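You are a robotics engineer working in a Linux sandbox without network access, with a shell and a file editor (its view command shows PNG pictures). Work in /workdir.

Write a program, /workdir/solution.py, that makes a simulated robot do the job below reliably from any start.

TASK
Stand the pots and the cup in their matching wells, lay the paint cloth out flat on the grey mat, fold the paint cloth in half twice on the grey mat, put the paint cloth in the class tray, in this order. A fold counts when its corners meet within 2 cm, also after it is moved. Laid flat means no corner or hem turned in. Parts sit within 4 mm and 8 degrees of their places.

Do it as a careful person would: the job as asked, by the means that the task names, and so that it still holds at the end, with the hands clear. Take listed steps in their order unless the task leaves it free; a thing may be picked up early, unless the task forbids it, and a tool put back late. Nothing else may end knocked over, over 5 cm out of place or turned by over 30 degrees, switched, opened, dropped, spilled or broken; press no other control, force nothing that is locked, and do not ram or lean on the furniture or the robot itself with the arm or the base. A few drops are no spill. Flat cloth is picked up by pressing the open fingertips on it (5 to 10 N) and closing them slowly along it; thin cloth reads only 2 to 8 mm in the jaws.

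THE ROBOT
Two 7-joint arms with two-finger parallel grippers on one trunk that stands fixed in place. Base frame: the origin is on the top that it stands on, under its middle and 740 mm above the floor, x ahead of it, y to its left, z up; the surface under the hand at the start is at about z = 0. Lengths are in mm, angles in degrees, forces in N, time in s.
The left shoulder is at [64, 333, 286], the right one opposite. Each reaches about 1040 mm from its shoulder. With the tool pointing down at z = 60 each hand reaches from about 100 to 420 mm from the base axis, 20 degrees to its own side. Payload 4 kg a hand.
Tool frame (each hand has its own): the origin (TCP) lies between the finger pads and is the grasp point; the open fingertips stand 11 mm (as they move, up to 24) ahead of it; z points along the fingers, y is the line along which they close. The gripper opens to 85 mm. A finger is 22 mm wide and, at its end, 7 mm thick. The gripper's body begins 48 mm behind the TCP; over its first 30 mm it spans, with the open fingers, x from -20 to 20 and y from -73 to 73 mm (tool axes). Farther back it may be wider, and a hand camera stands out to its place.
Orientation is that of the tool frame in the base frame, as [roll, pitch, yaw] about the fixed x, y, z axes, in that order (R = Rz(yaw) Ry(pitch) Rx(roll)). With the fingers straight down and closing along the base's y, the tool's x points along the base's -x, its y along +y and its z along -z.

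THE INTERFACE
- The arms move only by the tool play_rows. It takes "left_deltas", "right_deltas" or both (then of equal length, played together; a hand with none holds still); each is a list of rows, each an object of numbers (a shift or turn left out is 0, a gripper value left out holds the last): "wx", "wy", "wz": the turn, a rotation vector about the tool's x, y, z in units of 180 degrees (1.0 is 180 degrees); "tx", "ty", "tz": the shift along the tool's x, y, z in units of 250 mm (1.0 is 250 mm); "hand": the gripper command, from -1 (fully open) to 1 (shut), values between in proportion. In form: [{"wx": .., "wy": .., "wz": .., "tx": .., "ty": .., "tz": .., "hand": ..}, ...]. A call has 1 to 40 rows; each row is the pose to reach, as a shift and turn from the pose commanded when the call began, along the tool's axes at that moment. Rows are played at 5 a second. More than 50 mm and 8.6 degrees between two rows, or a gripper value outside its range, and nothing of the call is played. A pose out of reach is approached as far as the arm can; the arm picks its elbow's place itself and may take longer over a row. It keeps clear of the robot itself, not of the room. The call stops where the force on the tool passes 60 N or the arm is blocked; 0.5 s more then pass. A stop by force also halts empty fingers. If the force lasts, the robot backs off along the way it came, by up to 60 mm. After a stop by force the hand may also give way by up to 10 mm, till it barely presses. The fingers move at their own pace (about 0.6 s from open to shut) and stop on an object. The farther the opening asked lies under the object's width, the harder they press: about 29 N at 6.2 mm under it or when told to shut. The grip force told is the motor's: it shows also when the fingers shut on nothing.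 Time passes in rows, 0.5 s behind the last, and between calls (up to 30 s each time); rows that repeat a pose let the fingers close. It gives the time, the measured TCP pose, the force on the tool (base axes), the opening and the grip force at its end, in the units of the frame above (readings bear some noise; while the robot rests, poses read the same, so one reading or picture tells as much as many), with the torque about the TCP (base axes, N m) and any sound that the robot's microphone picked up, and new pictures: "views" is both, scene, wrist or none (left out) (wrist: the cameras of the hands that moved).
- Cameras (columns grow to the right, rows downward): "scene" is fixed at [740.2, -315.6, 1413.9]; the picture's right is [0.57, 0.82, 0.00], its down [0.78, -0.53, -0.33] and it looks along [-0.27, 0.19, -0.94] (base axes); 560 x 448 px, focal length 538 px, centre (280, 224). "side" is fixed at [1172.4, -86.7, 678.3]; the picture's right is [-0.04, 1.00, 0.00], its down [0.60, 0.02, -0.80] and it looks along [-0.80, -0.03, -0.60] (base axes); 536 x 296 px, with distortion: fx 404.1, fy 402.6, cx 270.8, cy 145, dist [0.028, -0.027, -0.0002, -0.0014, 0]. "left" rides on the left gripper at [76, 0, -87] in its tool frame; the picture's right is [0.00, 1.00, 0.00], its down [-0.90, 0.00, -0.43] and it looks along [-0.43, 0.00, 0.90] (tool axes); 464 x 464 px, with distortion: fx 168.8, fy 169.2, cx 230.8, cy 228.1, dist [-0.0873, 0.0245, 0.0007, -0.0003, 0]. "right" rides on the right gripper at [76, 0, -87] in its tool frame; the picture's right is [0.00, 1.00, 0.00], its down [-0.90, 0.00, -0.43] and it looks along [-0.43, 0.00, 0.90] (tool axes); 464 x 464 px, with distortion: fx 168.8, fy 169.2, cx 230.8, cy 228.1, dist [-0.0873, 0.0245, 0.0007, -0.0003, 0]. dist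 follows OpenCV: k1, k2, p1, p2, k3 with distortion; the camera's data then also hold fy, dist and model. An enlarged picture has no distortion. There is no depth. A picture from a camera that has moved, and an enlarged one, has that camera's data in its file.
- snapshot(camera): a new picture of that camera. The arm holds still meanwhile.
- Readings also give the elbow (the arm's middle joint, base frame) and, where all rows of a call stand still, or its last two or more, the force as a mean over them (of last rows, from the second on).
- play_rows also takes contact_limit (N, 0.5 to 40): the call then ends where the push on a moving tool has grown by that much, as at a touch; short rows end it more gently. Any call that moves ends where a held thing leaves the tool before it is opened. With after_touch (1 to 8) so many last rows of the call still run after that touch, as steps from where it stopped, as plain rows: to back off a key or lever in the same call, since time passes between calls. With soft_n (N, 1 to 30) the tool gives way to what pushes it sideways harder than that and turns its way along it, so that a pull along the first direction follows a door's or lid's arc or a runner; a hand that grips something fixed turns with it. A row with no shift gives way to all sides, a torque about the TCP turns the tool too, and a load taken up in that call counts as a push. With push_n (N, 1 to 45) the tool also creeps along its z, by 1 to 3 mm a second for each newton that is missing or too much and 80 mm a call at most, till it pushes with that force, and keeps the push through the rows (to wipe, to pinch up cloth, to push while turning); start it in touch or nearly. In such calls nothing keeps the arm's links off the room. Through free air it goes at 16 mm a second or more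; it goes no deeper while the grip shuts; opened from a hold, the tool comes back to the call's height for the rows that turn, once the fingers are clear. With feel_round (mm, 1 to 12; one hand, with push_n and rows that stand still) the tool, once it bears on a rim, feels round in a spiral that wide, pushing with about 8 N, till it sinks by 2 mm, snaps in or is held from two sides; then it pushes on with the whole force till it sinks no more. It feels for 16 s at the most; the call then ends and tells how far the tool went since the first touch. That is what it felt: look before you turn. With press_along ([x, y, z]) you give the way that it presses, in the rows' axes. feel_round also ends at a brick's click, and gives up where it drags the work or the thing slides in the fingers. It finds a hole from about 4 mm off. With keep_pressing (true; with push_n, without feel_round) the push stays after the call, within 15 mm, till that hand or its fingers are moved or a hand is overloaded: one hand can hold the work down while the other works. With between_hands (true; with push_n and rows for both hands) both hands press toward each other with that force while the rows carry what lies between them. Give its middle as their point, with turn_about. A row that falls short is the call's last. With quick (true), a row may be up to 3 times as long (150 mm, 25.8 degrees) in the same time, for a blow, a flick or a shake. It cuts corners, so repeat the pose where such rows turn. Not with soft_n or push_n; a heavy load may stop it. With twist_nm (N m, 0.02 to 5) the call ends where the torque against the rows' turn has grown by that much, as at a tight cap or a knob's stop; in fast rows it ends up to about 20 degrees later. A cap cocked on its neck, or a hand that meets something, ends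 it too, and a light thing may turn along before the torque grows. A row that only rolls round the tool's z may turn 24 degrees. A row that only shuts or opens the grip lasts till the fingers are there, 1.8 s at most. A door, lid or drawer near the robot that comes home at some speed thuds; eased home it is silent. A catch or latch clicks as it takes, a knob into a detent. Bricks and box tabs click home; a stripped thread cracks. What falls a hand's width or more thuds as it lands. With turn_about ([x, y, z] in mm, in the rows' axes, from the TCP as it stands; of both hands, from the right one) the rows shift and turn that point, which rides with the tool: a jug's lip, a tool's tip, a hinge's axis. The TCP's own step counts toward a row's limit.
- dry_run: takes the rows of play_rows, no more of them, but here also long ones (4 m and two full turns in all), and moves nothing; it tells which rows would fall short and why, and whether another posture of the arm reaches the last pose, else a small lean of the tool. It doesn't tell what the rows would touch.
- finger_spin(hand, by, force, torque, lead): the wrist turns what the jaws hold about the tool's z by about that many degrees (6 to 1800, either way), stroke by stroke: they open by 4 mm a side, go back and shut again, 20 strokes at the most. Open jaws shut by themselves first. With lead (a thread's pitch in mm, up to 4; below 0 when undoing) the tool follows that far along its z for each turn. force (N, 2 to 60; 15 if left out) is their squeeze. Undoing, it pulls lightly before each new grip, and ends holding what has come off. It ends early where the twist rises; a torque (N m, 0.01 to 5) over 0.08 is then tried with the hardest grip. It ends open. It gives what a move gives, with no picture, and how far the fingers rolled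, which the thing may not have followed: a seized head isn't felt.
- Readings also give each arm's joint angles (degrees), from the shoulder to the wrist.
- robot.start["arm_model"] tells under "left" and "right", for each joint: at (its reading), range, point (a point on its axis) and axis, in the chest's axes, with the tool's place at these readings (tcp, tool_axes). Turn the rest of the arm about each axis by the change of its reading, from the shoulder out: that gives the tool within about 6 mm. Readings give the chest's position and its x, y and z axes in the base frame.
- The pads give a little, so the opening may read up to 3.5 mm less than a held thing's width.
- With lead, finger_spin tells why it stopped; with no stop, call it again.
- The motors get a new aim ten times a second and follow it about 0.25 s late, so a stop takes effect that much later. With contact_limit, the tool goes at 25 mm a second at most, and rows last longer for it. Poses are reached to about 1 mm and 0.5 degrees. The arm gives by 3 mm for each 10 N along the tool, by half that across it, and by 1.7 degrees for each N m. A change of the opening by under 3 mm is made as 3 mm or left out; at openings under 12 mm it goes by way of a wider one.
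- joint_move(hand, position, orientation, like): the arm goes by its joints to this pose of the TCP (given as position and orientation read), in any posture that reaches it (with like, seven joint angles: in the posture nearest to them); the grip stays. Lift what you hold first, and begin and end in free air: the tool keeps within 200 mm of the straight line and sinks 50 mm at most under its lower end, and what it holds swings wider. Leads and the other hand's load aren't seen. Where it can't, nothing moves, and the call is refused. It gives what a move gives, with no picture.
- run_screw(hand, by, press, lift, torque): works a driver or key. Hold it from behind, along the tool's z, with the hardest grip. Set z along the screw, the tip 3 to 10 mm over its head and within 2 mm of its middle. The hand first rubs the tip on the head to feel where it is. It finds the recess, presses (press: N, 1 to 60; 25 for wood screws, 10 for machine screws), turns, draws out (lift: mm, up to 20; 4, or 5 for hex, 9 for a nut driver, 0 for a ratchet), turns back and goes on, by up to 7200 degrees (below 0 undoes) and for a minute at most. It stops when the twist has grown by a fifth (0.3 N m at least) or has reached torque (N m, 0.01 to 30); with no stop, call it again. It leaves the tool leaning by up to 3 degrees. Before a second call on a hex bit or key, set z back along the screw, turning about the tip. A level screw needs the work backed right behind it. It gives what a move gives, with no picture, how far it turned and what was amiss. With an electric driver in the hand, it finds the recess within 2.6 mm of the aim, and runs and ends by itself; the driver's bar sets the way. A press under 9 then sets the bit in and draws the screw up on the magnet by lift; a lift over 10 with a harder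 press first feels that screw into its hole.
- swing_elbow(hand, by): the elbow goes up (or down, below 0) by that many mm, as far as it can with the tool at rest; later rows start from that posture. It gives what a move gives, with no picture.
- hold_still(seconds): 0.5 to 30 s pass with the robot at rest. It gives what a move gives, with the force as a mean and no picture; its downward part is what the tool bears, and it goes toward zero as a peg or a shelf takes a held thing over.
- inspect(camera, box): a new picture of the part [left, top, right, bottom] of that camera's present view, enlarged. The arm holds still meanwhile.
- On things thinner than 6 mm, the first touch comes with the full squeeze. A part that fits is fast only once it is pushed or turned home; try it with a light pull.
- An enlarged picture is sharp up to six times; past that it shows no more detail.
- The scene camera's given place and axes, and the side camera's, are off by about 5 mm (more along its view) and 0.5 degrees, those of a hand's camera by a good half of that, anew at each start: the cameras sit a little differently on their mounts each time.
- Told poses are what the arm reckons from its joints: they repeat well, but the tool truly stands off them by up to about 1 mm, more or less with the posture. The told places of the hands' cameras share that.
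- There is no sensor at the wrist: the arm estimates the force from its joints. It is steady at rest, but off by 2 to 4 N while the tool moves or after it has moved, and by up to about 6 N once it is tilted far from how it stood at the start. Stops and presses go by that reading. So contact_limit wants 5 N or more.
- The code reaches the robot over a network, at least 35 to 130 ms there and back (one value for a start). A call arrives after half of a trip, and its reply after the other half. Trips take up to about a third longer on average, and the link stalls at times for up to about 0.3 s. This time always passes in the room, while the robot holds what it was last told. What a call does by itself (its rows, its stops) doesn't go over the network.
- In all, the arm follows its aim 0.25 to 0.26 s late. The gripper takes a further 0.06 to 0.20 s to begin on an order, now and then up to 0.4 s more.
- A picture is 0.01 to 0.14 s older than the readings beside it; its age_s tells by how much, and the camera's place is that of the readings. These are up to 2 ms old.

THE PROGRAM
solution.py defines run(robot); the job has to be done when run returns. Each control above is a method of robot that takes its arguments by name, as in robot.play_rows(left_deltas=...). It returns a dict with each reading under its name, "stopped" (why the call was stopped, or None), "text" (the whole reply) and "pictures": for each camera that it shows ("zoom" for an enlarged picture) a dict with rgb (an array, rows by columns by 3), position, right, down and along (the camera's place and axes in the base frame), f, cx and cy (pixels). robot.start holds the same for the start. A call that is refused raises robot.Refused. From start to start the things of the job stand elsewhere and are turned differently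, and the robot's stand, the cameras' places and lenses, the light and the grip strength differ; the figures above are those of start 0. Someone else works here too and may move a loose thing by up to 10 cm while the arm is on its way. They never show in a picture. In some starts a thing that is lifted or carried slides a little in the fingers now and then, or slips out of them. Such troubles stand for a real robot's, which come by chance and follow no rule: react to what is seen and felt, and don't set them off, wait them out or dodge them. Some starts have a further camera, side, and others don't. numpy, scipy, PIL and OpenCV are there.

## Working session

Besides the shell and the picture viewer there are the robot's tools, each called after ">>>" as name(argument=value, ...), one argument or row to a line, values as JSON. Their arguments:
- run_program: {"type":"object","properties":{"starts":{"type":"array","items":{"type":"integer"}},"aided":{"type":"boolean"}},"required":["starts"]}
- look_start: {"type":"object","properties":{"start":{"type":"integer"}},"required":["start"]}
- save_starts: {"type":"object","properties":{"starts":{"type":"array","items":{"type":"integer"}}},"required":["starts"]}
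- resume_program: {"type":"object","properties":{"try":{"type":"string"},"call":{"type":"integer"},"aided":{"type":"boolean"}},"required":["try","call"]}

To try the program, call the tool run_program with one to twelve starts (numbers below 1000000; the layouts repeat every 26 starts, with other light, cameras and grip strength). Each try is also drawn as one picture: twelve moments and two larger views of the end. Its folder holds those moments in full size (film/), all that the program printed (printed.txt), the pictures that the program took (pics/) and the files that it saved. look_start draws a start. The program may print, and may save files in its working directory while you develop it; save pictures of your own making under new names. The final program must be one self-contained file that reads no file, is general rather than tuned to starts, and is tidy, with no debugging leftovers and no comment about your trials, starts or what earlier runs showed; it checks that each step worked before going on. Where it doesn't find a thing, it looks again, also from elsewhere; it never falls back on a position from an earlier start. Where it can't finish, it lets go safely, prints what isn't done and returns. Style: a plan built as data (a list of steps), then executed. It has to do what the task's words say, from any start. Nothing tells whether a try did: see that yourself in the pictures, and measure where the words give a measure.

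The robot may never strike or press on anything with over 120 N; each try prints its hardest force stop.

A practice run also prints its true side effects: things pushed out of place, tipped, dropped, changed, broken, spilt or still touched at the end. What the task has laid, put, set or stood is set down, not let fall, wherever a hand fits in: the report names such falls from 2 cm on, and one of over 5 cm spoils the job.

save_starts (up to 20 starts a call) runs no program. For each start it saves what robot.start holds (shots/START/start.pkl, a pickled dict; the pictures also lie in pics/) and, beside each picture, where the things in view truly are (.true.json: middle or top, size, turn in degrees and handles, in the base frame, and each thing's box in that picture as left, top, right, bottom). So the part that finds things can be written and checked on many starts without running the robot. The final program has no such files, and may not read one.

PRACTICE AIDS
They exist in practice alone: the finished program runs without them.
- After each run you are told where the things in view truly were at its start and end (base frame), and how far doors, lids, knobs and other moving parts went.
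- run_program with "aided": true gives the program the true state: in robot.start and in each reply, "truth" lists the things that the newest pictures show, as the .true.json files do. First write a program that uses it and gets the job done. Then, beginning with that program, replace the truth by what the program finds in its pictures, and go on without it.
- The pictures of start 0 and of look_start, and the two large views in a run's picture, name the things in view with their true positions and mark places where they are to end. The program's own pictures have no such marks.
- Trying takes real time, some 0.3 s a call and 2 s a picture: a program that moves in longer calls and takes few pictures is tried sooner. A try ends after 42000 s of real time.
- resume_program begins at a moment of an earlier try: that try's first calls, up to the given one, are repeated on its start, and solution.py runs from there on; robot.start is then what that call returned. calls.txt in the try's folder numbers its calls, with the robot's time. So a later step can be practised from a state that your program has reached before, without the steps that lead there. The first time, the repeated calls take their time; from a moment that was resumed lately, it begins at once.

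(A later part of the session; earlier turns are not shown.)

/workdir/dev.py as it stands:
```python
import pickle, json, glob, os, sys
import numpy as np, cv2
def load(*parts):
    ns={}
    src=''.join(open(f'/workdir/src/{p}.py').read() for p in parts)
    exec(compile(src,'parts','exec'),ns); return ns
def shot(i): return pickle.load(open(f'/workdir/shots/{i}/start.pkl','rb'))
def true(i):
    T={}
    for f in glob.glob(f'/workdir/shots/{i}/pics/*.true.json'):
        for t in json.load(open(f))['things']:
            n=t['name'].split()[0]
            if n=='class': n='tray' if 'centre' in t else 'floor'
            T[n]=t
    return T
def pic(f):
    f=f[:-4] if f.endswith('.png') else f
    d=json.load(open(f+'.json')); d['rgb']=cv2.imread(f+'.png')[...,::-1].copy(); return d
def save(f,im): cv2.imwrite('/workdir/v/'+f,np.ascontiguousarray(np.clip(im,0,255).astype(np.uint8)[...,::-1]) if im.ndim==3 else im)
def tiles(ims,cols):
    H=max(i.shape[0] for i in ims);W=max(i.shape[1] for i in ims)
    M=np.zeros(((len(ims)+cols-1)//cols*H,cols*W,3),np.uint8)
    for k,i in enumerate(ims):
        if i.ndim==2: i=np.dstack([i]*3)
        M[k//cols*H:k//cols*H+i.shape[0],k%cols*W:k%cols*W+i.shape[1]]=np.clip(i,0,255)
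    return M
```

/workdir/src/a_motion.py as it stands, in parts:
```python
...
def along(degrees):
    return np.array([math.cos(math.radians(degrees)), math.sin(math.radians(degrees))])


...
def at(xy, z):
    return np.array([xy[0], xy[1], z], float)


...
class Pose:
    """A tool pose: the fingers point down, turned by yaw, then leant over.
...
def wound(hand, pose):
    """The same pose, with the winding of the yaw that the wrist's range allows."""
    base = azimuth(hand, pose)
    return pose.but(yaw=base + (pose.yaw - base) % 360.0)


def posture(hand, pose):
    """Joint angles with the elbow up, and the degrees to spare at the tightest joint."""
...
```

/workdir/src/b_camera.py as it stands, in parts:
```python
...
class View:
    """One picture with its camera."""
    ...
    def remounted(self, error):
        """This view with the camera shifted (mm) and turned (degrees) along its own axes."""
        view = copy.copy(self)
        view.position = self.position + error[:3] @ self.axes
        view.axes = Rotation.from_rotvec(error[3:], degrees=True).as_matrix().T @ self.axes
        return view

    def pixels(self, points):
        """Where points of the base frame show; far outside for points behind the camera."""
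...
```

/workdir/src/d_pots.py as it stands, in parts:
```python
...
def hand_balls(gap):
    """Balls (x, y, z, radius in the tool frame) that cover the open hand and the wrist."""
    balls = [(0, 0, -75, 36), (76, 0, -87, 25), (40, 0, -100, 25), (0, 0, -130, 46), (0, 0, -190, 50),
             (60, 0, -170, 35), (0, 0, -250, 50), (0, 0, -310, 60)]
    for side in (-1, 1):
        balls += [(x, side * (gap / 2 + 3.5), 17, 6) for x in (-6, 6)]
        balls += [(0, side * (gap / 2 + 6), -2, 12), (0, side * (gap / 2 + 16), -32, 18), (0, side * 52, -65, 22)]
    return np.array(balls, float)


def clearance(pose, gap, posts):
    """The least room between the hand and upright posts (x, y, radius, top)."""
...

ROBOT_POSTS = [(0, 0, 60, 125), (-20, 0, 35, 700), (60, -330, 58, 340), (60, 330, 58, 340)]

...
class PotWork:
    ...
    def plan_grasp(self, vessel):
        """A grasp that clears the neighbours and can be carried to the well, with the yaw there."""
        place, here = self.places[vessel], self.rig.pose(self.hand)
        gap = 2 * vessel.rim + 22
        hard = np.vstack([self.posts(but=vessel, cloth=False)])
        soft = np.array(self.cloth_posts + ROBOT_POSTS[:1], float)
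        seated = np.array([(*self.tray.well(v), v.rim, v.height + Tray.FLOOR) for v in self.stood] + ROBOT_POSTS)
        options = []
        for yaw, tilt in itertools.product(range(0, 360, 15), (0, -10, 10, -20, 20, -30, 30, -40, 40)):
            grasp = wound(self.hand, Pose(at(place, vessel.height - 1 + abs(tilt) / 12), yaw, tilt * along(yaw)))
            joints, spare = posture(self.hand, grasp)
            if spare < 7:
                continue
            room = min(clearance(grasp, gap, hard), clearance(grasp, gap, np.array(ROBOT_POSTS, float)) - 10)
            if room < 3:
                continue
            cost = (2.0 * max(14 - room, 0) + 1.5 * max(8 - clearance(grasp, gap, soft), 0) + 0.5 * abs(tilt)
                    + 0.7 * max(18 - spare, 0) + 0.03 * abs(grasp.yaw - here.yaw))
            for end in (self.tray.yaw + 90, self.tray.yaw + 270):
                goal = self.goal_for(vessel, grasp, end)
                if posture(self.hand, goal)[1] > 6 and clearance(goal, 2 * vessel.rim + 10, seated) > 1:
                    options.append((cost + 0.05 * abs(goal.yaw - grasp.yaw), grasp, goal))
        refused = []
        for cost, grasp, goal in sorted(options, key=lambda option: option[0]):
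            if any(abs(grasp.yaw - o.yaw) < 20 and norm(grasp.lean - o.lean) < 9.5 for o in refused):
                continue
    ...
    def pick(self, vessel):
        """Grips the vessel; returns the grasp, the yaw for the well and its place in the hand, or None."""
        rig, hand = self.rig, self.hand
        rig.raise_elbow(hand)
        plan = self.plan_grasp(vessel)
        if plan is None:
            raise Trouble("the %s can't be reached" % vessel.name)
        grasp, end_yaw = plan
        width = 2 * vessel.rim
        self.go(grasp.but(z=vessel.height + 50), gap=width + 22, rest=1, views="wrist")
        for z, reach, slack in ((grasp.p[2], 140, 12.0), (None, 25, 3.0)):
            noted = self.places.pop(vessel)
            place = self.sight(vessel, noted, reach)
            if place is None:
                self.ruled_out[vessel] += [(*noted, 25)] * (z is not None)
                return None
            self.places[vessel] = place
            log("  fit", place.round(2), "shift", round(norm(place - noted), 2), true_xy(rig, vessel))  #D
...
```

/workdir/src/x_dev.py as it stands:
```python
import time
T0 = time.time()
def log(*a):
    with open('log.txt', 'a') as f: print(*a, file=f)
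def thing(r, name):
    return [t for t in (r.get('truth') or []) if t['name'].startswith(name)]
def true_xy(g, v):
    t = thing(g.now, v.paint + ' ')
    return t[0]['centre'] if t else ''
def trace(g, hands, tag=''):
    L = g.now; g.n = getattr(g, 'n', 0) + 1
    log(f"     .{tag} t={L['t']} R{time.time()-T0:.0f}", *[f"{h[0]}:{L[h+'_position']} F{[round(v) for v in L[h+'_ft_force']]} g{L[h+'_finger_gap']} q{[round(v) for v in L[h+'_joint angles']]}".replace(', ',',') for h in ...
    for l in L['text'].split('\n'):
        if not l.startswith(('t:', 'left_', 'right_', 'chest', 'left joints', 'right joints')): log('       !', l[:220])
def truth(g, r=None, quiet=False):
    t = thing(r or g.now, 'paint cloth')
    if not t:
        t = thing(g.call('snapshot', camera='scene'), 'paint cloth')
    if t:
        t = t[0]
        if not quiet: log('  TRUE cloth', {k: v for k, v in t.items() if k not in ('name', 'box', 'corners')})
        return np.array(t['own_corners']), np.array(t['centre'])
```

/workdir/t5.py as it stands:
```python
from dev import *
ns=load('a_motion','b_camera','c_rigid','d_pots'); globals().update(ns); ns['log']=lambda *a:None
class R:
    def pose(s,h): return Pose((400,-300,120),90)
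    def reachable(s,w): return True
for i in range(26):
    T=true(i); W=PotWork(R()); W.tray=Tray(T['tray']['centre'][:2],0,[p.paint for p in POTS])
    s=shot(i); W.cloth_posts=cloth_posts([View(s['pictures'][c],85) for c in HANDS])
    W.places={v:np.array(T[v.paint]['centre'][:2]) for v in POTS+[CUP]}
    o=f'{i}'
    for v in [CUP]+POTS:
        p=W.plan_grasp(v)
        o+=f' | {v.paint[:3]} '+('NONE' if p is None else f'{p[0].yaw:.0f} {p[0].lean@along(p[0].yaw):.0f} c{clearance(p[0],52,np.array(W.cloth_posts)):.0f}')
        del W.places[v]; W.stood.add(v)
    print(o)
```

View /workdir/v/a.png

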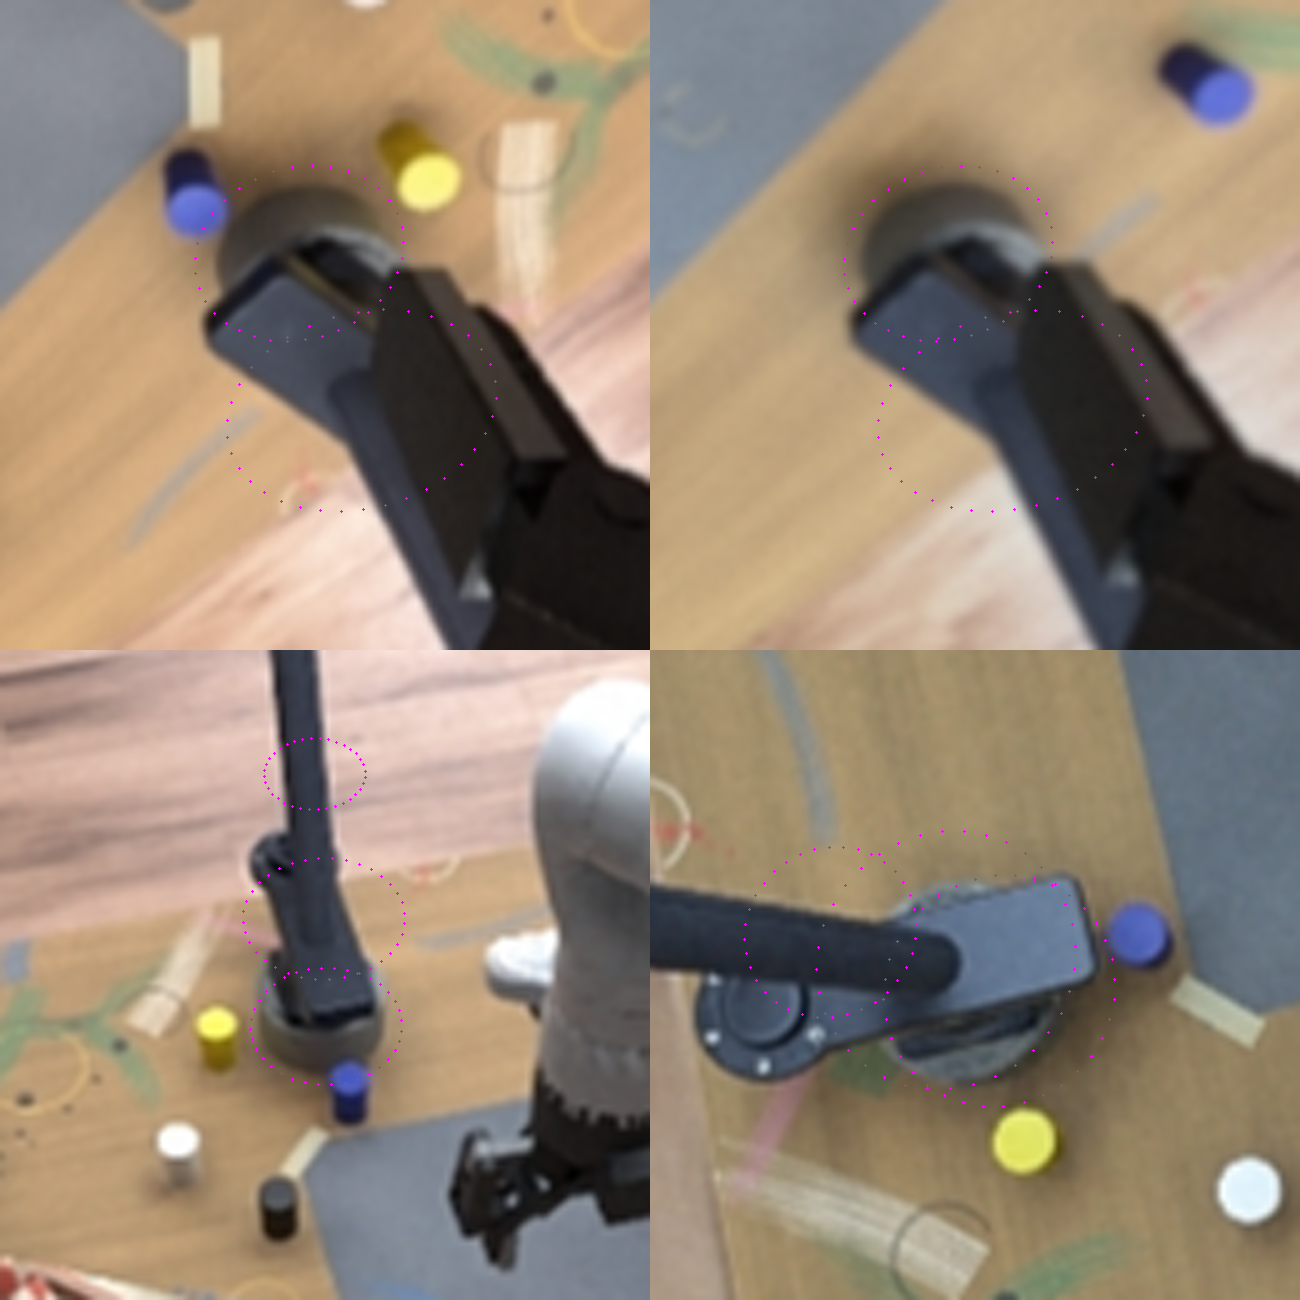

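```bash
cd /workdir && cat > t4.py <<'EOF'
from dev import *
globals().update(load('a_motion','b_camera','c_rigid'))
V=[];
for f,m in (('runs/006_start11/pics/002_right',[ 0.23,-0.54,-0.25,0.07,-0.28,-0.09]),('runs/006_start11/pics/000_side',None),('runs/006_start11/pics/000_scene',None)):
    v=View(pic(f),85 if m else None)
    if m: v=v.remounted(np.array(m))
    V.append(v)
def tri(obs):
    def r(p): return np.concatenate([(V[i].pixels(p)-V[i].pixels([0,0,60])+65)*5-o for i,o in obs.items()])
    x=optimize.least_squares(r,[0,0,60]); return x.x.round(),np.abs(x.fun).max().round()
print('blue top',tri({0:(197,210),1:(350,1078-650),2:(1139-650,933-650)}))
print('yellow top',tri({0:(428,182),1:(216,1025-650),2:(1024-650,1141-650)}))
print('front -y',tri({0:(285,275),1:(308,1008-650),2:(1085-650,975-650)}))
print('front +y',tri({0:(215,340),1:(372,1000-650),2:(1065-650,880-650)}))
print('pole foot',tri({0:(350,400),1:(316,930-650),2:(925-650,965-650)}))
print('rear',tri({1:(275,855-650),2:(760-650,1010-650)}))
print('pole up',tri({1:(295,0),2:(0,925-650)}))
EOF
python3 t4.py
```

```text
blue top (array([80.,  3., 29.]), np.float64(5.0))
yellow top (array([  1., -84.,  27.]), np.float64(5.0))
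front -y (array([ 57., -20.,  90.]), np.float64(9.0))
front +y (array([57., 27., 90.]), np.float64(6.0))
pole foot (array([-14.,   5.,  98.]), np.float64(10.0))
rear (array([-94.,  -2., 102.]), np.float64(17.0))
pole up (array([-69.,   4., 318.]), np.float64(6.0))
```

```bash
cd /workdir && python3 - <<'EOF'
s=open('src/d_pots.py').read()
s=s.replace("ROBOT_POSTS = [(0, 0, 60, 125), (-20, 0, 35, 700), (60, -330, 58, 340), (60, 330, 58, 340)]",
"""ROBOT_POSTS = [(0, 0, 48, 50), (42, 0, 33, 108), (-10, 0, 28, 200), (-50, 0, 32, 400), (-100, 0, 50, 900),
               (60, -330, 58, 340), (60, 330, 58, 340)]""")
s=s.replace("(0, -10, 10, -20, 20, -30, 30, -40, 40)","range(-48, 49, 8)")
s=s.replace("if spare < 7:","if spare < 4:").replace("np.array(ROBOT_POSTS, float)) - 10)","np.array(ROBOT_POSTS, float)) - 5)")
open('src/d_pots.py','w').write(s)
EOF
python3 t5.py | grep -n "NONE\|^7 \|^11 \|^25 \|^22 "; cat > build.sh <<'EOF'
#!/bin/sh
cd /workdir/src && cat a_motion.py b_camera.py c_rigid.py d_pots.py $(ls f_*.py g_*.py 2>/dev/null) x_dev.py $1.py > ../solution.py && cd .. && python3 -c "import solution"
EOF
chmod +x build.sh && ./build.sh e4
```

```text
8:7 | gre 90 0 c144 | bla 210 -16 c69 | blu 405 16 c289 | red 90 0 c230 | yel 120 0 c241 | whi 240 -24 c120
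12:11 | gre 90 0 c265 | bla 90 0 c137 | blu NONE | red 90 0 c166 | yel NONE | whi 105 16 c153
23:22 | gre 90 0 c182 | bla 90 0 c266 | blu 225 -32 c290 | red 90 0 c108 | yel 210 -40 c108 | whi 60 16 c98
26:25 | gre 90 0 c118 | bla 90 0 c33 | blu 255 -32 c80 | red 90 0 c244 | yel NONE | whi 255 -32 c122
```

```bash
cd /workdir && cat > t6.py <<'EOF'
from dev import *
ns=load('a_motion','b_camera','c_rigid','d_pots'); globals().update(ns)
for i,k in ((11,'blue'),(11,'yellow'),(25,'yellow'),(7,'blue'),(13,'blue')):
    c=true(i)[k]['centre'][:2]; R=[]
    for yaw in range(0,360,10):
        for t in range(-64,65,4):
            g=wound('right',Pose(at(c,43+abs(t)/12),yaw,t*along(yaw))); j,sp=posture('right',g)
            if sp>2: R.append((round(clearance(g,44,np.array(ROBOT_POSTS,float)),1),round(clearance(g,52,np.array(ROBOT_POSTS,float)),1),round(sp),yaw,t))
    print(i,k,c,sorted(R)[::-1][:8],'\n    ',[r for r in sorted(R)[::-1] if abs(r[4])<=40][:5])
EOF
python3 t6.py
```

```text
11 blue [90.0, 0.0] [(5.3, 5.3, 21, 180, -20), (5.3, 5.3, 21, 0, 20), (4.8, 7.2, 23, 180, -24), (4.8, 7.2, 23, 0, 24), (4.1, 6.6, 24, 180, -28), (4.1, 6.6, 23, 0, 28), (3.4, 5.9, 26, 180, -32), (3.4, 5.9, 19, 0, 32)] 
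     [(5.3, 5.3, 21, 180, -20), (5.3, 5.3, 21, 0, 20), (4.8, 7.2, 23, 180, -24), (4.8, 7.2, 23, 0, 24), (4.1, 6.6, 24, 180, -28)]
11 yellow [14.0, -86.0] [(15.2, 15.2, 2, 110, 0), (15.2, 15.2, 2, 90, 0), (15.2, 15.2, 2, 80, 0), (15.2, 15.2, 2, 70, 0), (8.9, 8.9, 2, 60, 0), (7.4, 7.4, 2, 120, 0), (6.0, 6.0, 5, 60, 4), (5.0, 5.0, 6, 70, 4)] 
     [(15.2, 15.2, 2, 110, 0), (15.2, 15.2, 2, 90, 0), (15.2, 15.2, 2, 80, 0), (15.2, 15.2, 2, 70, 0), (8.9, 8.9, 2, 60, 0)]
25 yellow [68.0, -52.0] [(0.7, 0.7, 2, 130, -8), (0.7, 0.2, 3, 150, -12), (0.2, 0.2, 3, 140, -8), (-0.4, -0.9, 2, 150, -16), (-0.5, -0.5, 5, 150, -8), (-3.1, -4.6, 5, 160, -12), (-3.5, -3.0, 4, 140, -64), (-4.0, -4.0, 5, 120, -4)] 
     [(0.7, 0.7, 2, 130, -8), (0.7, 0.2, 3, 150, -12), (0.2, 0.2, 3, 140, -8), (-0.4, -0.9, 2, 150, -16), (-0.5, -0.5, 5, 150, -8)]
7 blue [-2.0, -114.0] [(30.5, 28.4, 3, 50, -64), (29.6, 26.8, 3, 40, -52), (29.4, 26.5, 5, 40, -56), (29.2, 26.4, 7, 40, -60), (29.1, 26.2, 10, 40, -64), (28.8, 25.2, 2, 160, -64), (28.5, 25.5, 16, 30, -64), (27.9, 25.6, 13, 30, -60)] 
     [(24.7, 24.7, 3, 30, -40), (19.5, 19.5, 3, 20, -28), (18.9, 18.9, 3, 50, 8), (18.6, 18.6, 5, 20, -32), (18.2, 18.2, 5, 50, 12)]
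13 blue [84.0, 64.0] [(29.3, 30.7, 48, 240, -20), (28.7, 28.7, 44, 240, -16), (28.6, 28.7, 43, 230, -16), (28.4, 29.8, 52, 240, -24), (27.7, 28.8, 46, 230, -20), (27.6, 29.0, 49, 240, -28), (27.6, 27.8, 9, 60, 28), (26.8, 28.2, 44, 240, -32)] 
     [(29.3, 30.7, 48, 240, -20), (28.7, 28.7, 44, 240, -16), (28.6, 28.7, 43, 230, -16), (28.4, 29.8, 52, 240, -24), (27.7, 28.8, 46, 230, -20)]
```

```bash
cd /workdir && python3 - <<'EOF'
s=open('src/d_pots.py').read()
s=s.replace("""ROBOT_POSTS = [(0, 0, 48, 50), (42, 0, 33, 108), (-10, 0, 28, 200), (-50, 0, 32, 400), (-100, 0, 50, 900),
               (60, -330, 58, 340), (60, 330, 58, 340)]""",
"""ROBOT_POSTS = [(0, 0, 48, 50), (52, -11, 15, 105), (52, 11, 15, 105), (25, 0, 28, 105), (-10, 0, 28, 200),
               (-50, 0, 32, 400), (-100, 0, 50, 900), (60, -330, 58, 340), (60, 330, 58, 340)]""")
s=s.replace("""    balls = [(0, 0, -75, 36), (76, 0, -87, 25), (40, 0, -100, 25), (0, 0, -130, 46), (0, 0, -190, 50),
             (60, 0, -170, 35), (0, 0, -250, 50), (0, 0, -310, 60)]""","""    balls = [(0, 0, -68, 21), (76, 0, -87, 25), (40, 0, -100, 25), (0, 0, -112, 38), (0, 0, -145, 46), (0, 0, -190, 50),
             (60, 0, -170, 35), (0, 0, -250, 50), (0, 0, -310, 60)]""")
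s=s.replace("""        balls += [(0, side * (gap / 2 + 6), -2, 12), (0, side * (gap / 2 + 16), -32, 18), (0, side * 52, -65, 22)]""",
"""        balls += [(0, side * (gap / 2 + 6), -2, 12), (0, side * (gap / 2 + 16), -32, 18)]
        balls += [(0, side * y, -68, 21) for y in (25, 48)]""")
s=s.replace("gap = 2 * vessel.rim + 22","gap = 2 * vessel.rim + 16").replace("gap=width + 22","gap=width + 16")
s=s.replace("itertools.product(range(0, 360, 15), range(-48, 49, 8))","itertools.product(range(0, 360, 10), (0, -4, 4, *range(-48, -7, 8), *range(8, 49, 8)))")
s=s.replace("if spare < 4:","if spare < 2:").replace("np.array(ROBOT_POSTS, float)) - 5)","np.array(ROBOT_POSTS, float)))").replace("if room < 3:","if room < 2:")
s=s.replace("+ 0.7 * max(18 - spare, 0)","+ 0.08 * max(18 - spare, 0) ** 2")
open('src/d_pots.py','w').write(s)
EOF
time python3 t5.py | grep -n "NONE\|^7 \|^11 \|^25 \|^22 "; ./build.sh e4
```

```text
8:7 | gre 90 0 c144 | bla 220 -16 c71 | blu 210 -16 c292 | red 90 0 c233 | yel 110 4 c252 | whi 230 -24 c117
12:11 | gre 90 0 c267 | bla 90 4 c145 | blu 180 -8 c250 | red 90 0 c166 | yel 110 0 c228 | whi 270 -24 c147
23:22 | gre 90 0 c182 | bla 90 0 c271 | blu 230 -32 c299 | red 90 0 c108 | yel 210 -48 c107 | whi 60 16 c98
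26:25 | gre 90 0 c118 | bla 90 8 c32 | blu 270 -32 c84 | red 90 0 c248 | yel 110 -4 c161 | whi 260 -32 c124
real	0m41.122s
user	0m41.071s
sys	0m0.232s
```

>>> run_program(
  starts=[11,25,22,7,19,23,15,4,13,10,1,24],
  aided=true,
)

```text
start 11: the program ran to its end; ended at 180 s after 93 calls; force stops 0; side effects: none; picture: runs/007_start11/film.png
truly, at the start (base frame, mm): white class paint pot middle [115.0, -137.0, 22.0], turned -19.0 degrees; yellow class paint pot middle [14.0, -86.0, 22.0], turned -24.0 degrees; red class paint pot middle [420.0, -83.0, 22.0], turned 83.0 degrees; blue class paint pot middle [90.0, 0.0, 22.0], turned -8.0 degrees; black class paint pot middle [180.0, -76.0, 22.0], turned -1.0 degrees; green rinsing cup middle [533.0, -60.0, 30.0], turned -131.0 degrees; paint cloth middle [219.0, -315.0, 21.0], its own corners [[231.0, -313.0, 1.0], [136.0, -396.0, 5.0], [316.0, -341.0, 1.0], [229.0, -156.0, 1.0]], 27% lying open; grey mat top [360.0, 220.0, 0.0], turned -90.0 degrees; class tray top [472.0, -262.0, 6.0], turned -90.0 degrees; class tray middle [445.0, -262.0, 10.0], turned -90.0 degrees
truly, at the end (base frame, mm): white class paint pot middle [115.0, -137.0, 22.0], turned -19.0 degrees; yellow class paint pot middle [352.0, -199.0, 28.0], turned -44.0 degrees; red class paint pot middle [352.0, -237.0, 28.0], turned 82.0 degrees; blue class paint pot middle [352.0, -277.0, 28.0], turned -99.0 degrees; black class paint pot middle [352.0, -315.0, 28.0], turned -1.0 degrees; green rinsing cup middle [355.0, -356.0, 36.0], turned -131.0 degrees; paint cloth middle [219.0, -315.0, 21.0], its own corners [[231.0, -313.0, 1.0], [136.0, -396.0, 5.0], [316.0, -341.0, 1.0], [229.0, -156.0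, 1.0]], 27% lying open; grey mat top [360.0, 220.0, 0.0], turned -90.0 degrees; class tray top [472.0, -262.0, 6.0], turned -90.0 degrees; class tray middle [445.0, -262.0, 10.0], turned -90.0 degrees; folded teal t-shirt middle [481.0, 605.0, 31.0], turned -89.0 degrees; folded teal t-shirt middle [480.0, 597.0, 10.0], turned -91.0 degrees; teal t-shirt middle [225.0, 613.0, 31.0], its own corners (two of the hem, then the upper outer ends) [[147.0, 606.0, 1.0], [219.0, 616.0, 1.0], [275.0, 512.0, 1.0], [171.0, 688.0, 1.0]], the middle of its top edge [309.0, 589.0, 5.0], 20% lying open
trouble the white pot isn't in its well

start 25: the program ran to its end; ended at 106 s after 58 calls; force stops 0; side effects: none; picture: runs/007_start25/film.png
truly, at the start (base frame, mm): white class paint pot middle [21.0, -197.0, 22.0], turned 125.0 degrees; yellow class paint pot middle [68.0, -52.0, 22.0], turned 20.0 degrees; red class paint pot middle [557.0, -180.0, 22.0], turned 42.0 degrees; blue class paint pot middle [106.0, -170.0, 22.0], turned 109.0 degrees; black class paint pot middle [307.0, -207.0, 22.0], turned -84.0 degrees; green rinsing cup middle [382.0, -164.0, 30.0], turned 55.0 degrees; paint cloth middle [182.0, -384.0, 24.0], its own corners [[195.0, -380.0, 1.0], [97.0, -451.0, 3.0], [266.0, -420.0, 1.0], [229.0, -237.0, 1.0]], 26% lying open; grey mat top [360.0, 120.0, 0.0], turned -90.0 degrees; class tray top [472.0, -362.0, 6.0], turned -90.0 degrees; class tray middle [445.0, -362.0, 10.0], turned -90.0 degrees
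truly, at the end (base frame, mm): white class paint pot middle [354.0, -262.0, 28.0], turned 155.0 degrees; yellow class paint pot middle [68.0, -52.0, 22.0], turned 20.0 degrees; red class paint pot middle [354.0, -339.0, 28.0], turned 43.0 degrees; blue class paint pot middle [355.0, -375.0, 28.0], turned 110.0 degrees; black class paint pot middle [355.0, -414.0, 28.0], turned -84.0 degrees; green rinsing cup middle [357.0, -456.0, 36.0], turned 56.0 degrees; paint cloth middle [182.0, -384.0, 24.0], its own corners [[195.0, -380.0, 1.0], [97.0, -451.0, 3.0], [266.0, -420.0, 1.0], [229.0, -237.0, 1.0]], 26% lying open; grey mat top [360.0, 120.0, 0.0], turned -90.0 degrees; class tray top [473.0, -362.0, 6.0], turned -90.0 degrees; class tray middle [446.0, -362.0, 10.0], turned -90.0 degrees; folded teal t-shirt middle [481.0, 505.0, 31.0], turned -89.0 degrees; folded teal t-shirt middle [480.0, 497.0, 10.0], turned -91.0 degrees; teal t-shirt middle [225.0, 513.0, 31.0], its own corners (two of the hem, then the upper outer ends) [[147.0, 506.0, 1.0], [219.0, 516.0, 1.0], [275.0, 412.0, 1.0], [171.0, 588.0, 1.0]], the middle of its top edge [309.0, 489.0, 5.0], 20% lying open
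trouble the yellow pot can't be reached

start 22: the program ran to its end; ended at 153 s after 96 calls; force stops 0; side effects: none; picture: runs/007_start22/film.png
truly, at the start (base frame, mm): white class paint pot middle [277.0, -277.0, 22.0], turned -157.0 degrees; yellow class paint pot middle [139.0, -286.0, 22.0], turned 29.0 degrees; red class paint pot middle [361.0, -266.0, 22.0], turned -36.0 degrees; blue class paint pot middle [-9.0, -161.0, 22.0], turned -63.0 degrees; black class paint pot middle [589.0, -275.0, 22.0], turned -3.0 degrees; green rinsing cup middle [479.0, -290.0, 30.0], turned -130.0 degrees; paint cloth middle [208.0, -515.0, 21.0], its own corners [[230.0, -519.0, 1.0], [141.0, -590.0, 1.0], [275.0, -579.0, 1.0], [237.0, -365.0, 1.0]], 28% lying open; grey mat top [360.0, 20.0, 0.0], turned -90.0 degrees; class tray top [472.0, -462.0, 6.0], turned -90.0 degrees; class tray middle [445.0, -462.0, 10.0], turned -90.0 degrees
truly, at the end (base frame, mm): white class paint pot middle [355.0, -363.0, 28.0], turned -106.0 degrees; yellow class paint pot middle [139.0, -286.0, 22.0], turned 29.0 degrees; red class paint pot middle [354.0, -439.0, 28.0], turned -35.0 degrees; blue class paint pot middle [354.0, -477.0, 28.0], turned -33.0 degrees; black class paint pot middle [355.0, -515.0, 28.0], turned -4.0 degrees; green rinsing cup middle [358.0, -557.0, 36.0], turned -131.0 degrees; paint cloth middle [208.0, -515.0, 21.0], its own corners [[230.0, -519.0, 1.0], [141.0, -590.0, 1.0], [275.0, -579.0, 1.0], [237.0, -365.0, 1.0]], 28% lying open; grey mat top [360.0, 20.0, 0.0], turned -90.0 degrees; class tray top [474.0, -462.0, 6.0], turned -90.0 degrees; class tray middle [447.0, -462.0, 10.0], turned -90.0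 degrees; folded teal t-shirt middle [481.0, 405.0, 31.0], turned -89.0 degrees; folded teal t-shirt middle [480.0, 397.0, 10.0], turned -91.0 degrees; teal t-shirt middle [224.0, 413.0, 31.0], its own corners (two of the hem, then the upper outer ends) [[147.0, 406.0, 1.0], [219.0, 416.0, 1.0], [275.0, 312.0, 1.0], [170.0, 488.0, 1.0]], the middle of its top edge [309.0, 389.0, 5.0], 20% lying open
trouble the yellow pot isn't in its well

start 7: the program ran to its end; ended at 148 s after 87 calls; force stops 0; side effects: none; picture: runs/007_start7/film.png
truly, at the start (base frame, mm): white class paint pot middle [185.0, -190.0, 22.0], turned -121.0 degrees; yellow class paint pot middle [117.0, -45.0, 22.0], turned -12.0 degrees; red class paint pot middle [605.0, -163.0, 22.0], turned -13.0 degrees; blue class paint pot middle [-2.0, -114.0, 22.0], turned 59.0 degrees; black class paint pot middle [246.0, -204.0, 22.0], turned -113.0 degrees; green rinsing cup middle [500.0, -189.0, 30.0], turned -98.0 degrees; paint cloth middle [263.0, -396.0, 22.0], its own corners [[289.0, -406.0, 1.0], [178.0, -483.0, 3.0], [347.0, -448.0, 1.0], [275.0, -240.0, 1.0]], 30% lying open; grey mat top [410.0, 120.0, 0.0], turned -90.0 degrees; class tray top [522.0, -362.0, 6.0], turned -90.0 degrees; class tray middle [495.0, -362.0, 10.0], turned -90.0 degrees
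truly, at the end (base frame, mm): white class paint pot middle [185.0, -190.0, 22.0], turned -121.0 degrees; yellow class paint pot middle [403.0, -301.0, 28.0], turned 58.0 degrees; red class paint pot middle [403.0, -340.0, 28.0], turned -13.0 degrees; blue class paint pot middle [402.0, -377.0, 28.0], turned -81.0 degrees; black class paint pot middle [403.0, -416.0, 28.0], turned -63.0 degrees; green rinsing cup middle [405.0, -458.0, 36.0], turned -98.0 degrees; paint cloth middle [263.0, -396.0, 22.0], its own corners [[289.0, -406.0, 1.0], [178.0, -483.0, 3.0], [347.0, -448.0, 1.0], [275.0, -240.0, 1.0]], 30% lying open; grey mat top [410.0, 120.0, 0.0], turned -90.0 degrees; class tray top [522.0, -363.0, 6.0], turned -90.0 degrees; class tray middle [495.0, -363.0, 10.0], turned -90.0 degrees; folded teal t-shirt middle [531.0, 505.0, 31.0], turned -89.0 degrees; folded teal t-shirt middle [530.0, 497.0, 10.0], turned -91.0 degrees; teal t-shirt middle [274.0, 513.0, 31.0], its own corners (two of the hem, then the upper outer ends) [[197.0, 506.0, 1.0], [269.0, 516.0, 1.0], [325.0, 412.0, 1.0], [220.0, 588.0, 1.0]], the middle of its top edge [359.0, 489.0, 5.0], 20% lying open
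trouble the white pot can't be reached

start 19: the program ran to its end; ended at 178 s after 93 calls; force stops 0; side effects: none; picture: runs/007_start19/film.png
truly, at the start (base frame, mm): white class paint pot middle [280.0, -138.0, 22.0], turned 28.0 degrees; yellow class paint pot middle [57.0, -222.0, 22.0], turned -150.0 degrees; red class paint pot middle [207.0, -137.0, 22.0], turned 24.0 degrees; blue class paint pot middle [171.0, -209.0, 22.0], turned 180.0 degrees; black class paint pot middle [118.0, -144.0, 22.0], turned -113.0 degrees; green rinsing cup middle [423.0, -142.0, 30.0], turned -164.0 degrees; paint cloth middle [195.0, -394.0, 22.0], its own corners [[220.0, -406.0, 1.0], [117.0, -490.0, -2.0], [285.0, -447.0, 1.0], [233.0, -244.0, 1.0]], 27% lying open; grey mat top [360.0, 170.0, 0.0], turned -90.0 degrees; class tray top [472.0, -312.0, 6.0], turned -90.0 degrees; class tray middle [445.0, -312.0, 10.0], turned -90.0 degrees
truly, at the end (base frame, mm): white class paint pot middle [280.0, -138.0, 22.0], turned 28.0 degrees; yellow class paint pot middle [353.0, -252.0, 28.0], turned -151.0 degrees; red class paint pot middle [353.0, -289.0, 28.0], turned 33.0 degrees; blue class paint pot middle [353.0, -326.0, 28.0], turned -161.0 degrees; black class paint pot middle [352.0, -366.0, 28.0], turned -114.0 degrees; green rinsing cup middle [354.0, -406.0, 36.0], turned -165.0 degrees; paint cloth middle [195.0, -394.0, 22.0], its own corners [[220.0, -406.0, 1.0], [117.0, -490.0, -2.0], [285.0, -447.0, 1.0], [233.0, -244.0, 1.0]], 27% lying open; grey mat top [360.0, 170.0, 0.0], turned -90.0 degrees; class tray top [472.0, -313.0, 6.0], turned -90.0 degrees; class tray middle [445.0, -313.0, 10.0], turned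 -90.0 degrees; folded teal t-shirt middle [481.0, 555.0, 31.0], turned -89.0 degrees; folded teal t-shirt middle [480.0, 547.0, 10.0], turned -91.0 degrees; teal t-shirt middle [225.0, 563.0, 31.0], its own corners (two of the hem, then the upper outer ends) [[147.0, 556.0, 1.0], [219.0, 566.0, 1.0], [275.0, 462.0, 1.0], [171.0, 638.0, 1.0]], the middle of its top edge [309.0, 539.0, 5.0], 20% lying open
trouble the white pot isn't in its well

start 23: the program ran to its end; ended at 165 s after 103 calls; force stops 0; side effects: none; picture: runs/007_start23/film.png
truly, at the start (base frame, mm): white class paint pot middle [380.0, -257.0, 22.0], turned 97.0 degrees; yellow class paint pot middle [177.0, -342.0, 22.0], turned -142.0 degrees; red class paint pot middle [468.0, -256.0, 22.0], turned -100.0 degrees; blue class paint pot middle [56.0, -142.0, 22.0], turned 165.0 degrees; black class paint pot middle [236.0, -287.0, 22.0], turned 20.0 degrees; green rinsing cup middle [609.0, -220.0, 30.0], turned 96.0 degrees; paint cloth middle [268.0, -467.0, 24.0], its own corners [[279.0, -467.0, 1.0], [181.0, -535.0, 4.0], [360.0, -507.0, 1.0], [314.0, -317.0, 1.0]], 27% lying open; grey mat top [410.0, 70.0, 0.0], turned -90.0 degrees; class tray top [522.0, -412.0, 6.0], turned -90.0 degrees; class tray middle [495.0, -412.0, 10.0], turned -90.0 degrees
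truly, at the end (base frame, mm): white class paint pot middle [380.0, -257.0, 22.0], turned 97.0 degrees; yellow class paint pot middle [403.0, -352.0, 28.0], turned -62.0 degrees; red class paint pot middle [404.0, -390.0, 28.0], turned -100.0 degrees; blue class paint pot middle [404.0, -427.0, 28.0], turned -175.0 degrees; black class paint pot middle [404.0, -466.0, 28.0], turned 61.0 degrees; green rinsing cup middle [406.0, -508.0, 36.0], turned 96.0 degrees; paint cloth middle [268.0, -467.0, 24.0], its own corners [[279.0, -467.0, 1.0], [181.0, -535.0, 4.0], [360.0, -507.0, 1.0], [314.0, -317.0, 1.0]], 27% lying open; grey mat top [410.0, 70.0, 0.0], turned -90.0 degrees; class tray top [522.0, -413.0, 6.0], turned -90.0 degrees; class tray middle [495.0, -413.0, 10.0], turned -90.0 degrees; folded teal t-shirt middle [531.0, 455.0, 31.0], turned -89.0 degrees; folded teal t-shirt middle [530.0, 447.0, 10.0], turned -91.0 degrees; teal t-shirt middle [274.0, 463.0, 31.0], its own corners (two of the hem, then the upper outer ends) [[197.0, 456.0, 1.0], [269.0, 466.0, 1.0], [325.0, 362.0, 1.0], [220.0, 538.0, 1.0]], the middle of its top edge [359.0, 439.0, 5.0], 20% lying open
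trouble the white pot isn't in its well

start 15: the program ran to its end; ended at 157 s after 82 calls; force stops 0; side effects: none; picture: runs/007_start15/film.png
truly, at the start (base frame, mm): white class paint pot middle [195.0, -310.0, 22.0], turned -137.0 degrees; yellow class paint pot middle [62.0, -104.0, 22.0], turned -33.0 degrees; red class paint pot middle [135.0, -85.0, 22.0], turned 97.0 degrees; blue class paint pot middle [244.0, -156.0, 22.0], turned -112.0 degrees; black class paint pot middle [561.0, -119.0, 22.0], turned -37.0 degrees; green rinsing cup middle [378.0, -140.0, 30.0], turned -85.0 degrees; paint cloth middle [262.0, -329.0, 19.0], its own corners [[285.0, -328.0, 1.0], [197.0, -439.0, 3.0], [343.0, -396.0, 1.0], [261.0, -169.0, 1.0]], 29% lying open; grey mat top [410.0, 170.0, 0.0], turned -90.0 degrees; class tray top [522.0, -312.0, 6.0], turned -90.0 degrees; class tray middle [495.0, -312.0, 10.0], turned -90.0 degrees
truly, at the end (base frame, mm): white class paint pot middle [403.0, -212.0, 28.0], turned -97.0 degrees; yellow class paint pot middle [403.0, -250.0, 28.0], turned -3.0 degrees; red class paint pot middle [403.0, -289.0, 28.0], turned 96.0 degrees; blue class paint pot middle [404.0, -328.0, 28.0], turned -112.0 degrees; black class paint pot middle [404.0, -366.0, 28.0], turned -36.0 degrees; green rinsing cup middle [405.0, -406.0, 36.0], turned -85.0 degrees; paint cloth middle [262.0, -329.0, 19.0], its own corners [[285.0, -328.0, 1.0], [196.0, -440.0, 3.0], [342.0, -397.0, 1.0], [261.0, -169.0, 1.0]], 29% lying open; grey mat top [410.0, 170.0, 0.0], turned -90.0 degrees; class tray top [522.0, -313.0, 6.0], turned -90.0 degrees; class tray middle [495.0, -313.0, 10.0], turned -90.0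 degrees; folded teal t-shirt middle [531.0, 555.0, 31.0], turned -89.0 degrees; folded teal t-shirt middle [530.0, 547.0, 10.0], turned -91.0 degrees; teal t-shirt middle [275.0, 563.0, 31.0], its own corners (two of the hem, then the upper outer ends) [[197.0, 556.0, 1.0], [269.0, 566.0, 1.0], [325.0, 462.0, 1.0], [221.0, 638.0, 1.0]], the middle of its top edge [359.0, 539.0, 5.0], 20% lying open

start 4: the program ran to its end; ended at 237 s after 123 calls; force stops 0; side effects: none; picture: runs/007_start4/film.png
truly, at the start (base frame, mm): white class paint pot middle [376.0, -131.0, 22.0], turned -82.0 degrees; yellow class paint pot middle [237.0, -220.0, 22.0], turned 125.0 degrees; red class paint pot middle [435.0, -122.0, 22.0], turned -90.0 degrees; blue class paint pot middle [293.0, -147.0, 22.0], turned 117.0 degrees; black class paint pot middle [120.0, -176.0, 22.0], turned 152.0 degrees; green rinsing cup middle [548.0, -127.0, 30.0], turned 91.0 degrees; paint cloth middle [226.0, -357.0, 24.0], its own corners [[249.0, -349.0, 1.0], [150.0, -424.0, 1.0], [295.0, -419.0, 1.0], [258.0, -212.0, 25.0]], 28% lying open; grey mat top [410.0, 170.0, 0.0], turned -90.0 degrees; class tray top [522.0, -312.0, 6.0], turned -90.0 degrees; class tray middle [495.0, -312.0, 10.0], turned -90.0 degrees
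truly, at the end (base frame, mm): white class paint pot middle [376.0, -131.0, 22.0], turned -82.0 degrees; yellow class paint pot middle [408.0, -251.0, 28.0], turned 153.0 degrees; red class paint pot middle [406.0, -289.0, 28.0], turned -45.0 degrees; blue class paint pot middle [406.0, -327.0, 28.0], turned 116.0 degrees; black class paint pot middle [406.0, -365.0, 28.0], turned 152.0 degrees; green rinsing cup middle [407.0, -407.0, 36.0], turned 89.0 degrees; paint cloth middle [289.0, -317.0, 14.0], its own corners [[280.0, -316.0, 1.0], [169.0, -348.0, 12.0], [315.0, -438.0, 3.0], [230.0, -222.0, 3.0]], 30% lying open; grey mat top [410.0, 170.0, 0.0], turned -90.0 degrees; class tray top [526.0, -315.0, 6.0], turned -91.0 degrees; class tray middle [499.0, -315.0, 10.0], turned -91.0 degrees; folded teal t-shirt middle [531.0, 555.0, 31.0], turned -89.0 degrees; folded teal t-shirt middle [530.0, 547.0, 10.0], turned -91.0 degrees; teal t-shirt middle [274.0, 563.0, 31.0], its own corners (two of the hem, then the upper outer ends) [[197.0, 556.0, 1.0], [269.0, 566.0, 1.0], [325.0, 462.0, 1.0], [220.0, 638.0, 1.0]], the middle of its top edge [359.0, 539.0, 5.0], 20% lying open
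trouble the white pot isn't in its well

start 13: the program ran to its end; ended at 187 s after 93 calls; force stops 0; side effects: none; picture: runs/007_start13/film.png
truly, at the start (base frame, mm): white class paint pot middle [305.0, -159.0, 22.0], turned -113.0 degrees; yellow class paint pot middle [204.0, -222.0, 22.0], turned -140.0 degrees; red class paint pot middle [371.0, -145.0, 22.0], turned -104.0 degrees; blue class paint pot middle [84.0, 64.0, 22.0], turned -81.0 degrees; black class paint pot middle [90.0, -58.0, 22.0], turned -130.0 degrees; green rinsing cup middle [543.0, -123.0, 30.0], turned 70.0 degrees; paint cloth middle [273.0, -345.0, 19.0], its own corners [[287.0, -344.0, 1.0], [193.0, -434.0, 4.0], [363.0, -382.0, 1.0], [282.0, -192.0, 1.0]], 28% lying open; grey mat top [410.0, 170.0, 0.0], turned -90.0 degrees; class tray top [522.0, -312.0, 6.0], turned -90.0 degrees; class tray middle [495.0, -312.0, 10.0], turned -90.0 degrees
truly, at the end (base frame, mm): white class paint pot middle [305.0, -159.0, 22.0], turned -113.0 degrees; yellow class paint pot middle [404.0, -251.0, 28.0], turned -119.0 degrees; red class paint pot middle [404.0, -289.0, 28.0], turned -82.0 degrees; blue class paint pot middle [403.0, -327.0, 28.0], turned -71.0 degrees; black class paint pot middle [404.0, -363.0, 28.0], turned -160.0 degrees; green rinsing cup middle [406.0, -406.0, 36.0], turned 70.0 degrees; paint cloth middle [273.0, -345.0, 19.0], its own corners [[287.0, -344.0, 1.0], [193.0, -434.0, 4.0], [363.0, -382.0, 1.0], [282.0, -192.0, 1.0]], 28% lying open; grey mat top [410.0, 170.0, 0.0], turned -90.0 degrees; class tray top [522.0, -312.0, 6.0], turned -90.0 degrees; class tray middle [495.0, -312.0, 10.0], turned -90.0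 degrees; folded teal t-shirt middle [531.0, 555.0, 31.0], turned -89.0 degrees; folded teal t-shirt middle [530.0, 547.0, 10.0], turned -91.0 degrees; teal t-shirt middle [274.0, 563.0, 31.0], its own corners (two of the hem, then the upper outer ends) [[197.0, 556.0, 1.0], [269.0, 566.0, 1.0], [325.0, 462.0, 1.0], [220.0, 638.0, 1.0]], the middle of its top edge [359.0, 539.0, 5.0], 20% lying open
trouble the white pot isn't in its well

start 10: the program ran to its end; ended at 400 s after 186 calls; force stops 1, the hardest at 79 N; side effects: none; picture: runs/007_start10/film.png
truly, at the start (base frame, mm): white class paint pot middle [305.0, -75.0, 22.0], turned -164.0 degrees; yellow class paint pot middle [88.0, -228.0, 22.0], turned 54.0 degrees; red class paint pot middle [368.0, -106.0, 22.0], turned -90.0 degrees; blue class paint pot middle [160.0, -71.0, 22.0], turned -90.0 degrees; black class paint pot middle [67.0, -90.0, 22.0], turned 82.0 degrees; green rinsing cup middle [496.0, -70.0, 30.0], turned -102.0 degrees; paint cloth middle [210.0, -327.0, 22.0], its own corners [[234.0, -326.0, 1.0], [135.0, -421.0, 1.0], [302.0, -382.0, 1.0], [250.0, -173.0, 2.0]], 30% lying open; grey mat top [360.0, 220.0, 0.0], turned -90.0 degrees; class tray top [472.0, -262.0, 6.0], turned -90.0 degrees; class tray middle [445.0, -262.0, 10.0], turned -90.0 degrees
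truly, at the end (base frame, mm): white class paint pot middle [305.0, -75.0, 22.0], turned -164.0 degrees; yellow class paint pot middle [88.0, -228.0, 22.0], turned 54.0 degrees; red class paint pot middle [350.0, -237.0, 28.0], turned -91.0 degrees; blue class paint pot middle [351.0, -276.0, 28.0], turned -92.0 degrees; black class paint pot middle [352.0, -312.0, 28.0], turned 54.0 degrees; green rinsing cup middle [381.0, -348.0, 50.0], turned -113.0 degrees; paint cloth middle [210.0, -327.0, 22.0], its own corners [[234.0, -326.0, 1.0], [135.0, -421.0, 1.0], [302.0, -382.0, 1.0], [250.0, -173.0, 2.0]], 30% lying open; grey mat top [360.0, 220.0, 0.0], turned -90.0 degrees; class tray top [470.0, -260.0, 6.0], turned -90.0 degrees; class tray middle [443.0, -260.0, 10.0], turned -90.0 degrees; folded teal t-shirt middle [481.0, 605.0, 31.0], turned -89.0 degrees; folded teal t-shirt middle [480.0, 597.0, 10.0], turned -91.0 degrees; teal t-shirt middle [224.0, 613.0, 31.0], its own corners (two of the hem, then the upper outer ends) [[147.0, 606.0, 1.0], [219.0, 616.0, 1.0], [275.0, 512.0, 1.0], [170.0, 688.0, 1.0]], the middle of its top edge [309.0, 589.0, 5.0], 20% lying open
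trouble the cup isn't in its well
trouble the yellow pot can't be reached
trouble the white pot isn't in its well

start 1: the program ran to its end; ended at 300 s after 167 calls; force stops 0; side effects: none; picture: runs/007_start1/film.png
truly, at the start (base frame, mm): white class paint pot middle [107.0, -225.0, 22.0], turned -111.0 degrees; yellow class paint pot middle [238.0, -199.0, 22.0], turned -129.0 degrees; red class paint pot middle [68.0, -90.0, 22.0], turned 123.0 degrees; blue class paint pot middle [411.0, -154.0, 22.0], turned -61.0 degrees; black class paint pot middle [322.0, -134.0, 22.0], turned -113.0 degrees; green rinsing cup middle [565.0, -134.0, 30.0], turned -89.0 degrees; paint cloth middle [245.0, -337.0, 22.0], its own corners [[265.0, -333.0, 1.0], [189.0, -408.0, 1.0], [326.0, -391.0, 1.0], [267.0, -185.0, 5.0]], 27% lying open; grey mat top [410.0, 170.0, 0.0], turned -90.0 degrees; class tray top [522.0, -312.0, 6.0], turned -90.0 degrees; class tray middle [495.0, -312.0, 10.0], turned -90.0 degrees
truly, at the end (base frame, mm): white class paint pot middle [403.0, -212.0, 28.0], turned -92.0 degrees; yellow class paint pot middle [403.0, -251.0, 28.0], turned -118.0 degrees; red class paint pot middle [71.0, -102.0, 15.0], turned 118.0 degrees; blue class paint pot middle [402.0, -327.0, 28.0], turned -62.0 degrees; black class paint pot middle [530.0, -246.0, 21.0], turned -49.0 degrees; green rinsing cup middle [403.0, -406.0, 36.0], turned -94.0 degrees; paint cloth middle [244.0, -337.0, 22.0], its own corners [[265.0, -333.0, 1.0], [189.0, -408.0, 1.0], [326.0, -392.0, 1.0], [271.0, -180.0, 1.0]], 28% lying open; grey mat top [410.0, 170.0, 0.0], turned -90.0 degrees; class tray top [521.0, -314.0, 6.0],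 turned -91.0 degrees; class tray middle [494.0, -314.0, 10.0], turned -91.0 degrees; folded teal t-shirt middle [531.0, 555.0, 31.0], turned -89.0 degrees; folded teal t-shirt middle [530.0, 547.0, 10.0], turned -91.0 degrees; teal t-shirt middle [275.0, 563.0, 31.0], its own corners (two of the hem, then the upper outer ends) [[197.0, 556.0, 1.0], [269.0, 566.0, 1.0], [325.0, 462.0, 1.0], [221.0, 638.0, 1.0]], the middle of its top edge [359.0, 539.0, 5.0], 20% lying open
trouble the black pot isn't in its well
trouble the red pot isn't in its well

start 24: the program ran to its end; ended at 123 s after 67 calls; force stops 0; side effects: none; picture: runs/007_start24/film.png
truly, at the start (base frame, mm): white class paint pot middle [22.0, -188.0, 22.0], turned -115.0 degrees; yellow class paint pot middle [367.0, -135.0, 22.0], turned 32.0 degrees; red class paint pot middle [534.0, -142.0, 22.0], turned -72.0 degrees; blue class paint pot middle [139.0, -184.0, 22.0], turned -2.0 degrees; black class paint pot middle [295.0, -111.0, 22.0], turned -123.0 degrees; green rinsing cup middle [438.0, -111.0, 30.0], turned -105.0 degrees; paint cloth middle [204.0, -347.0, 20.0], its own corners [[216.0, -355.0, 1.0], [126.0, -438.0, 2.0], [300.0, -403.0, 1.0], [201.0, -192.0, 1.0]], 28% lying open; grey mat top [360.0, 170.0, 0.0], turned -90.0 degrees; class tray top [472.0, -312.0, 6.0], turned -90.0 degrees; class tray middle [445.0, -312.0, 10.0], turned -90.0 degrees
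truly, at the end (base frame, mm): white class paint pot middle [351.0, -213.0, 28.0], turned -95.0 degrees; yellow class paint pot middle [352.0, -251.0, 28.0], turned 32.0 degrees; red class paint pot middle [352.0, -289.0, 28.0], turned -72.0 degrees; blue class paint pot middle [352.0, -326.0, 28.0], turned -5.0 degrees; black class paint pot middle [353.0, -366.0, 28.0], turned -123.0 degrees; green rinsing cup middle [355.0, -407.0, 36.0], turned -104.0 degrees; paint cloth middle [204.0, -347.0, 20.0], its own corners [[216.0, -355.0, 1.0], [126.0, -438.0, 2.0], [300.0, -403.0, 1.0], [201.0, -192.0, 1.0]], 28% lying open; grey mat top [360.0, 170.0, 0.0], turned -90.0 degrees; class tray top [472.0, -313.0, 6.0], turned -90.0 degrees; class tray middle [445.0, -313.0, 10.0], turned -90.0 degrees; folded teal t-shirt middle [481.0, 555.0, 31.0], turned -89.0 degrees; folded teal t-shirt middle [480.0, 547.0, 10.0], turned -91.0 degrees; teal t-shirt middle [225.0, 563.0, 31.0], its own corners (two of the hem, then the upper outer ends) [[147.0, 556.0, 1.0], [219.0, 566.0, 1.0], [275.0, 462.0, 1.0], [171.0, 638.0, 1.0]], the middle of its top edge [309.0, 539.0, 5.0], 20% lying open
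```

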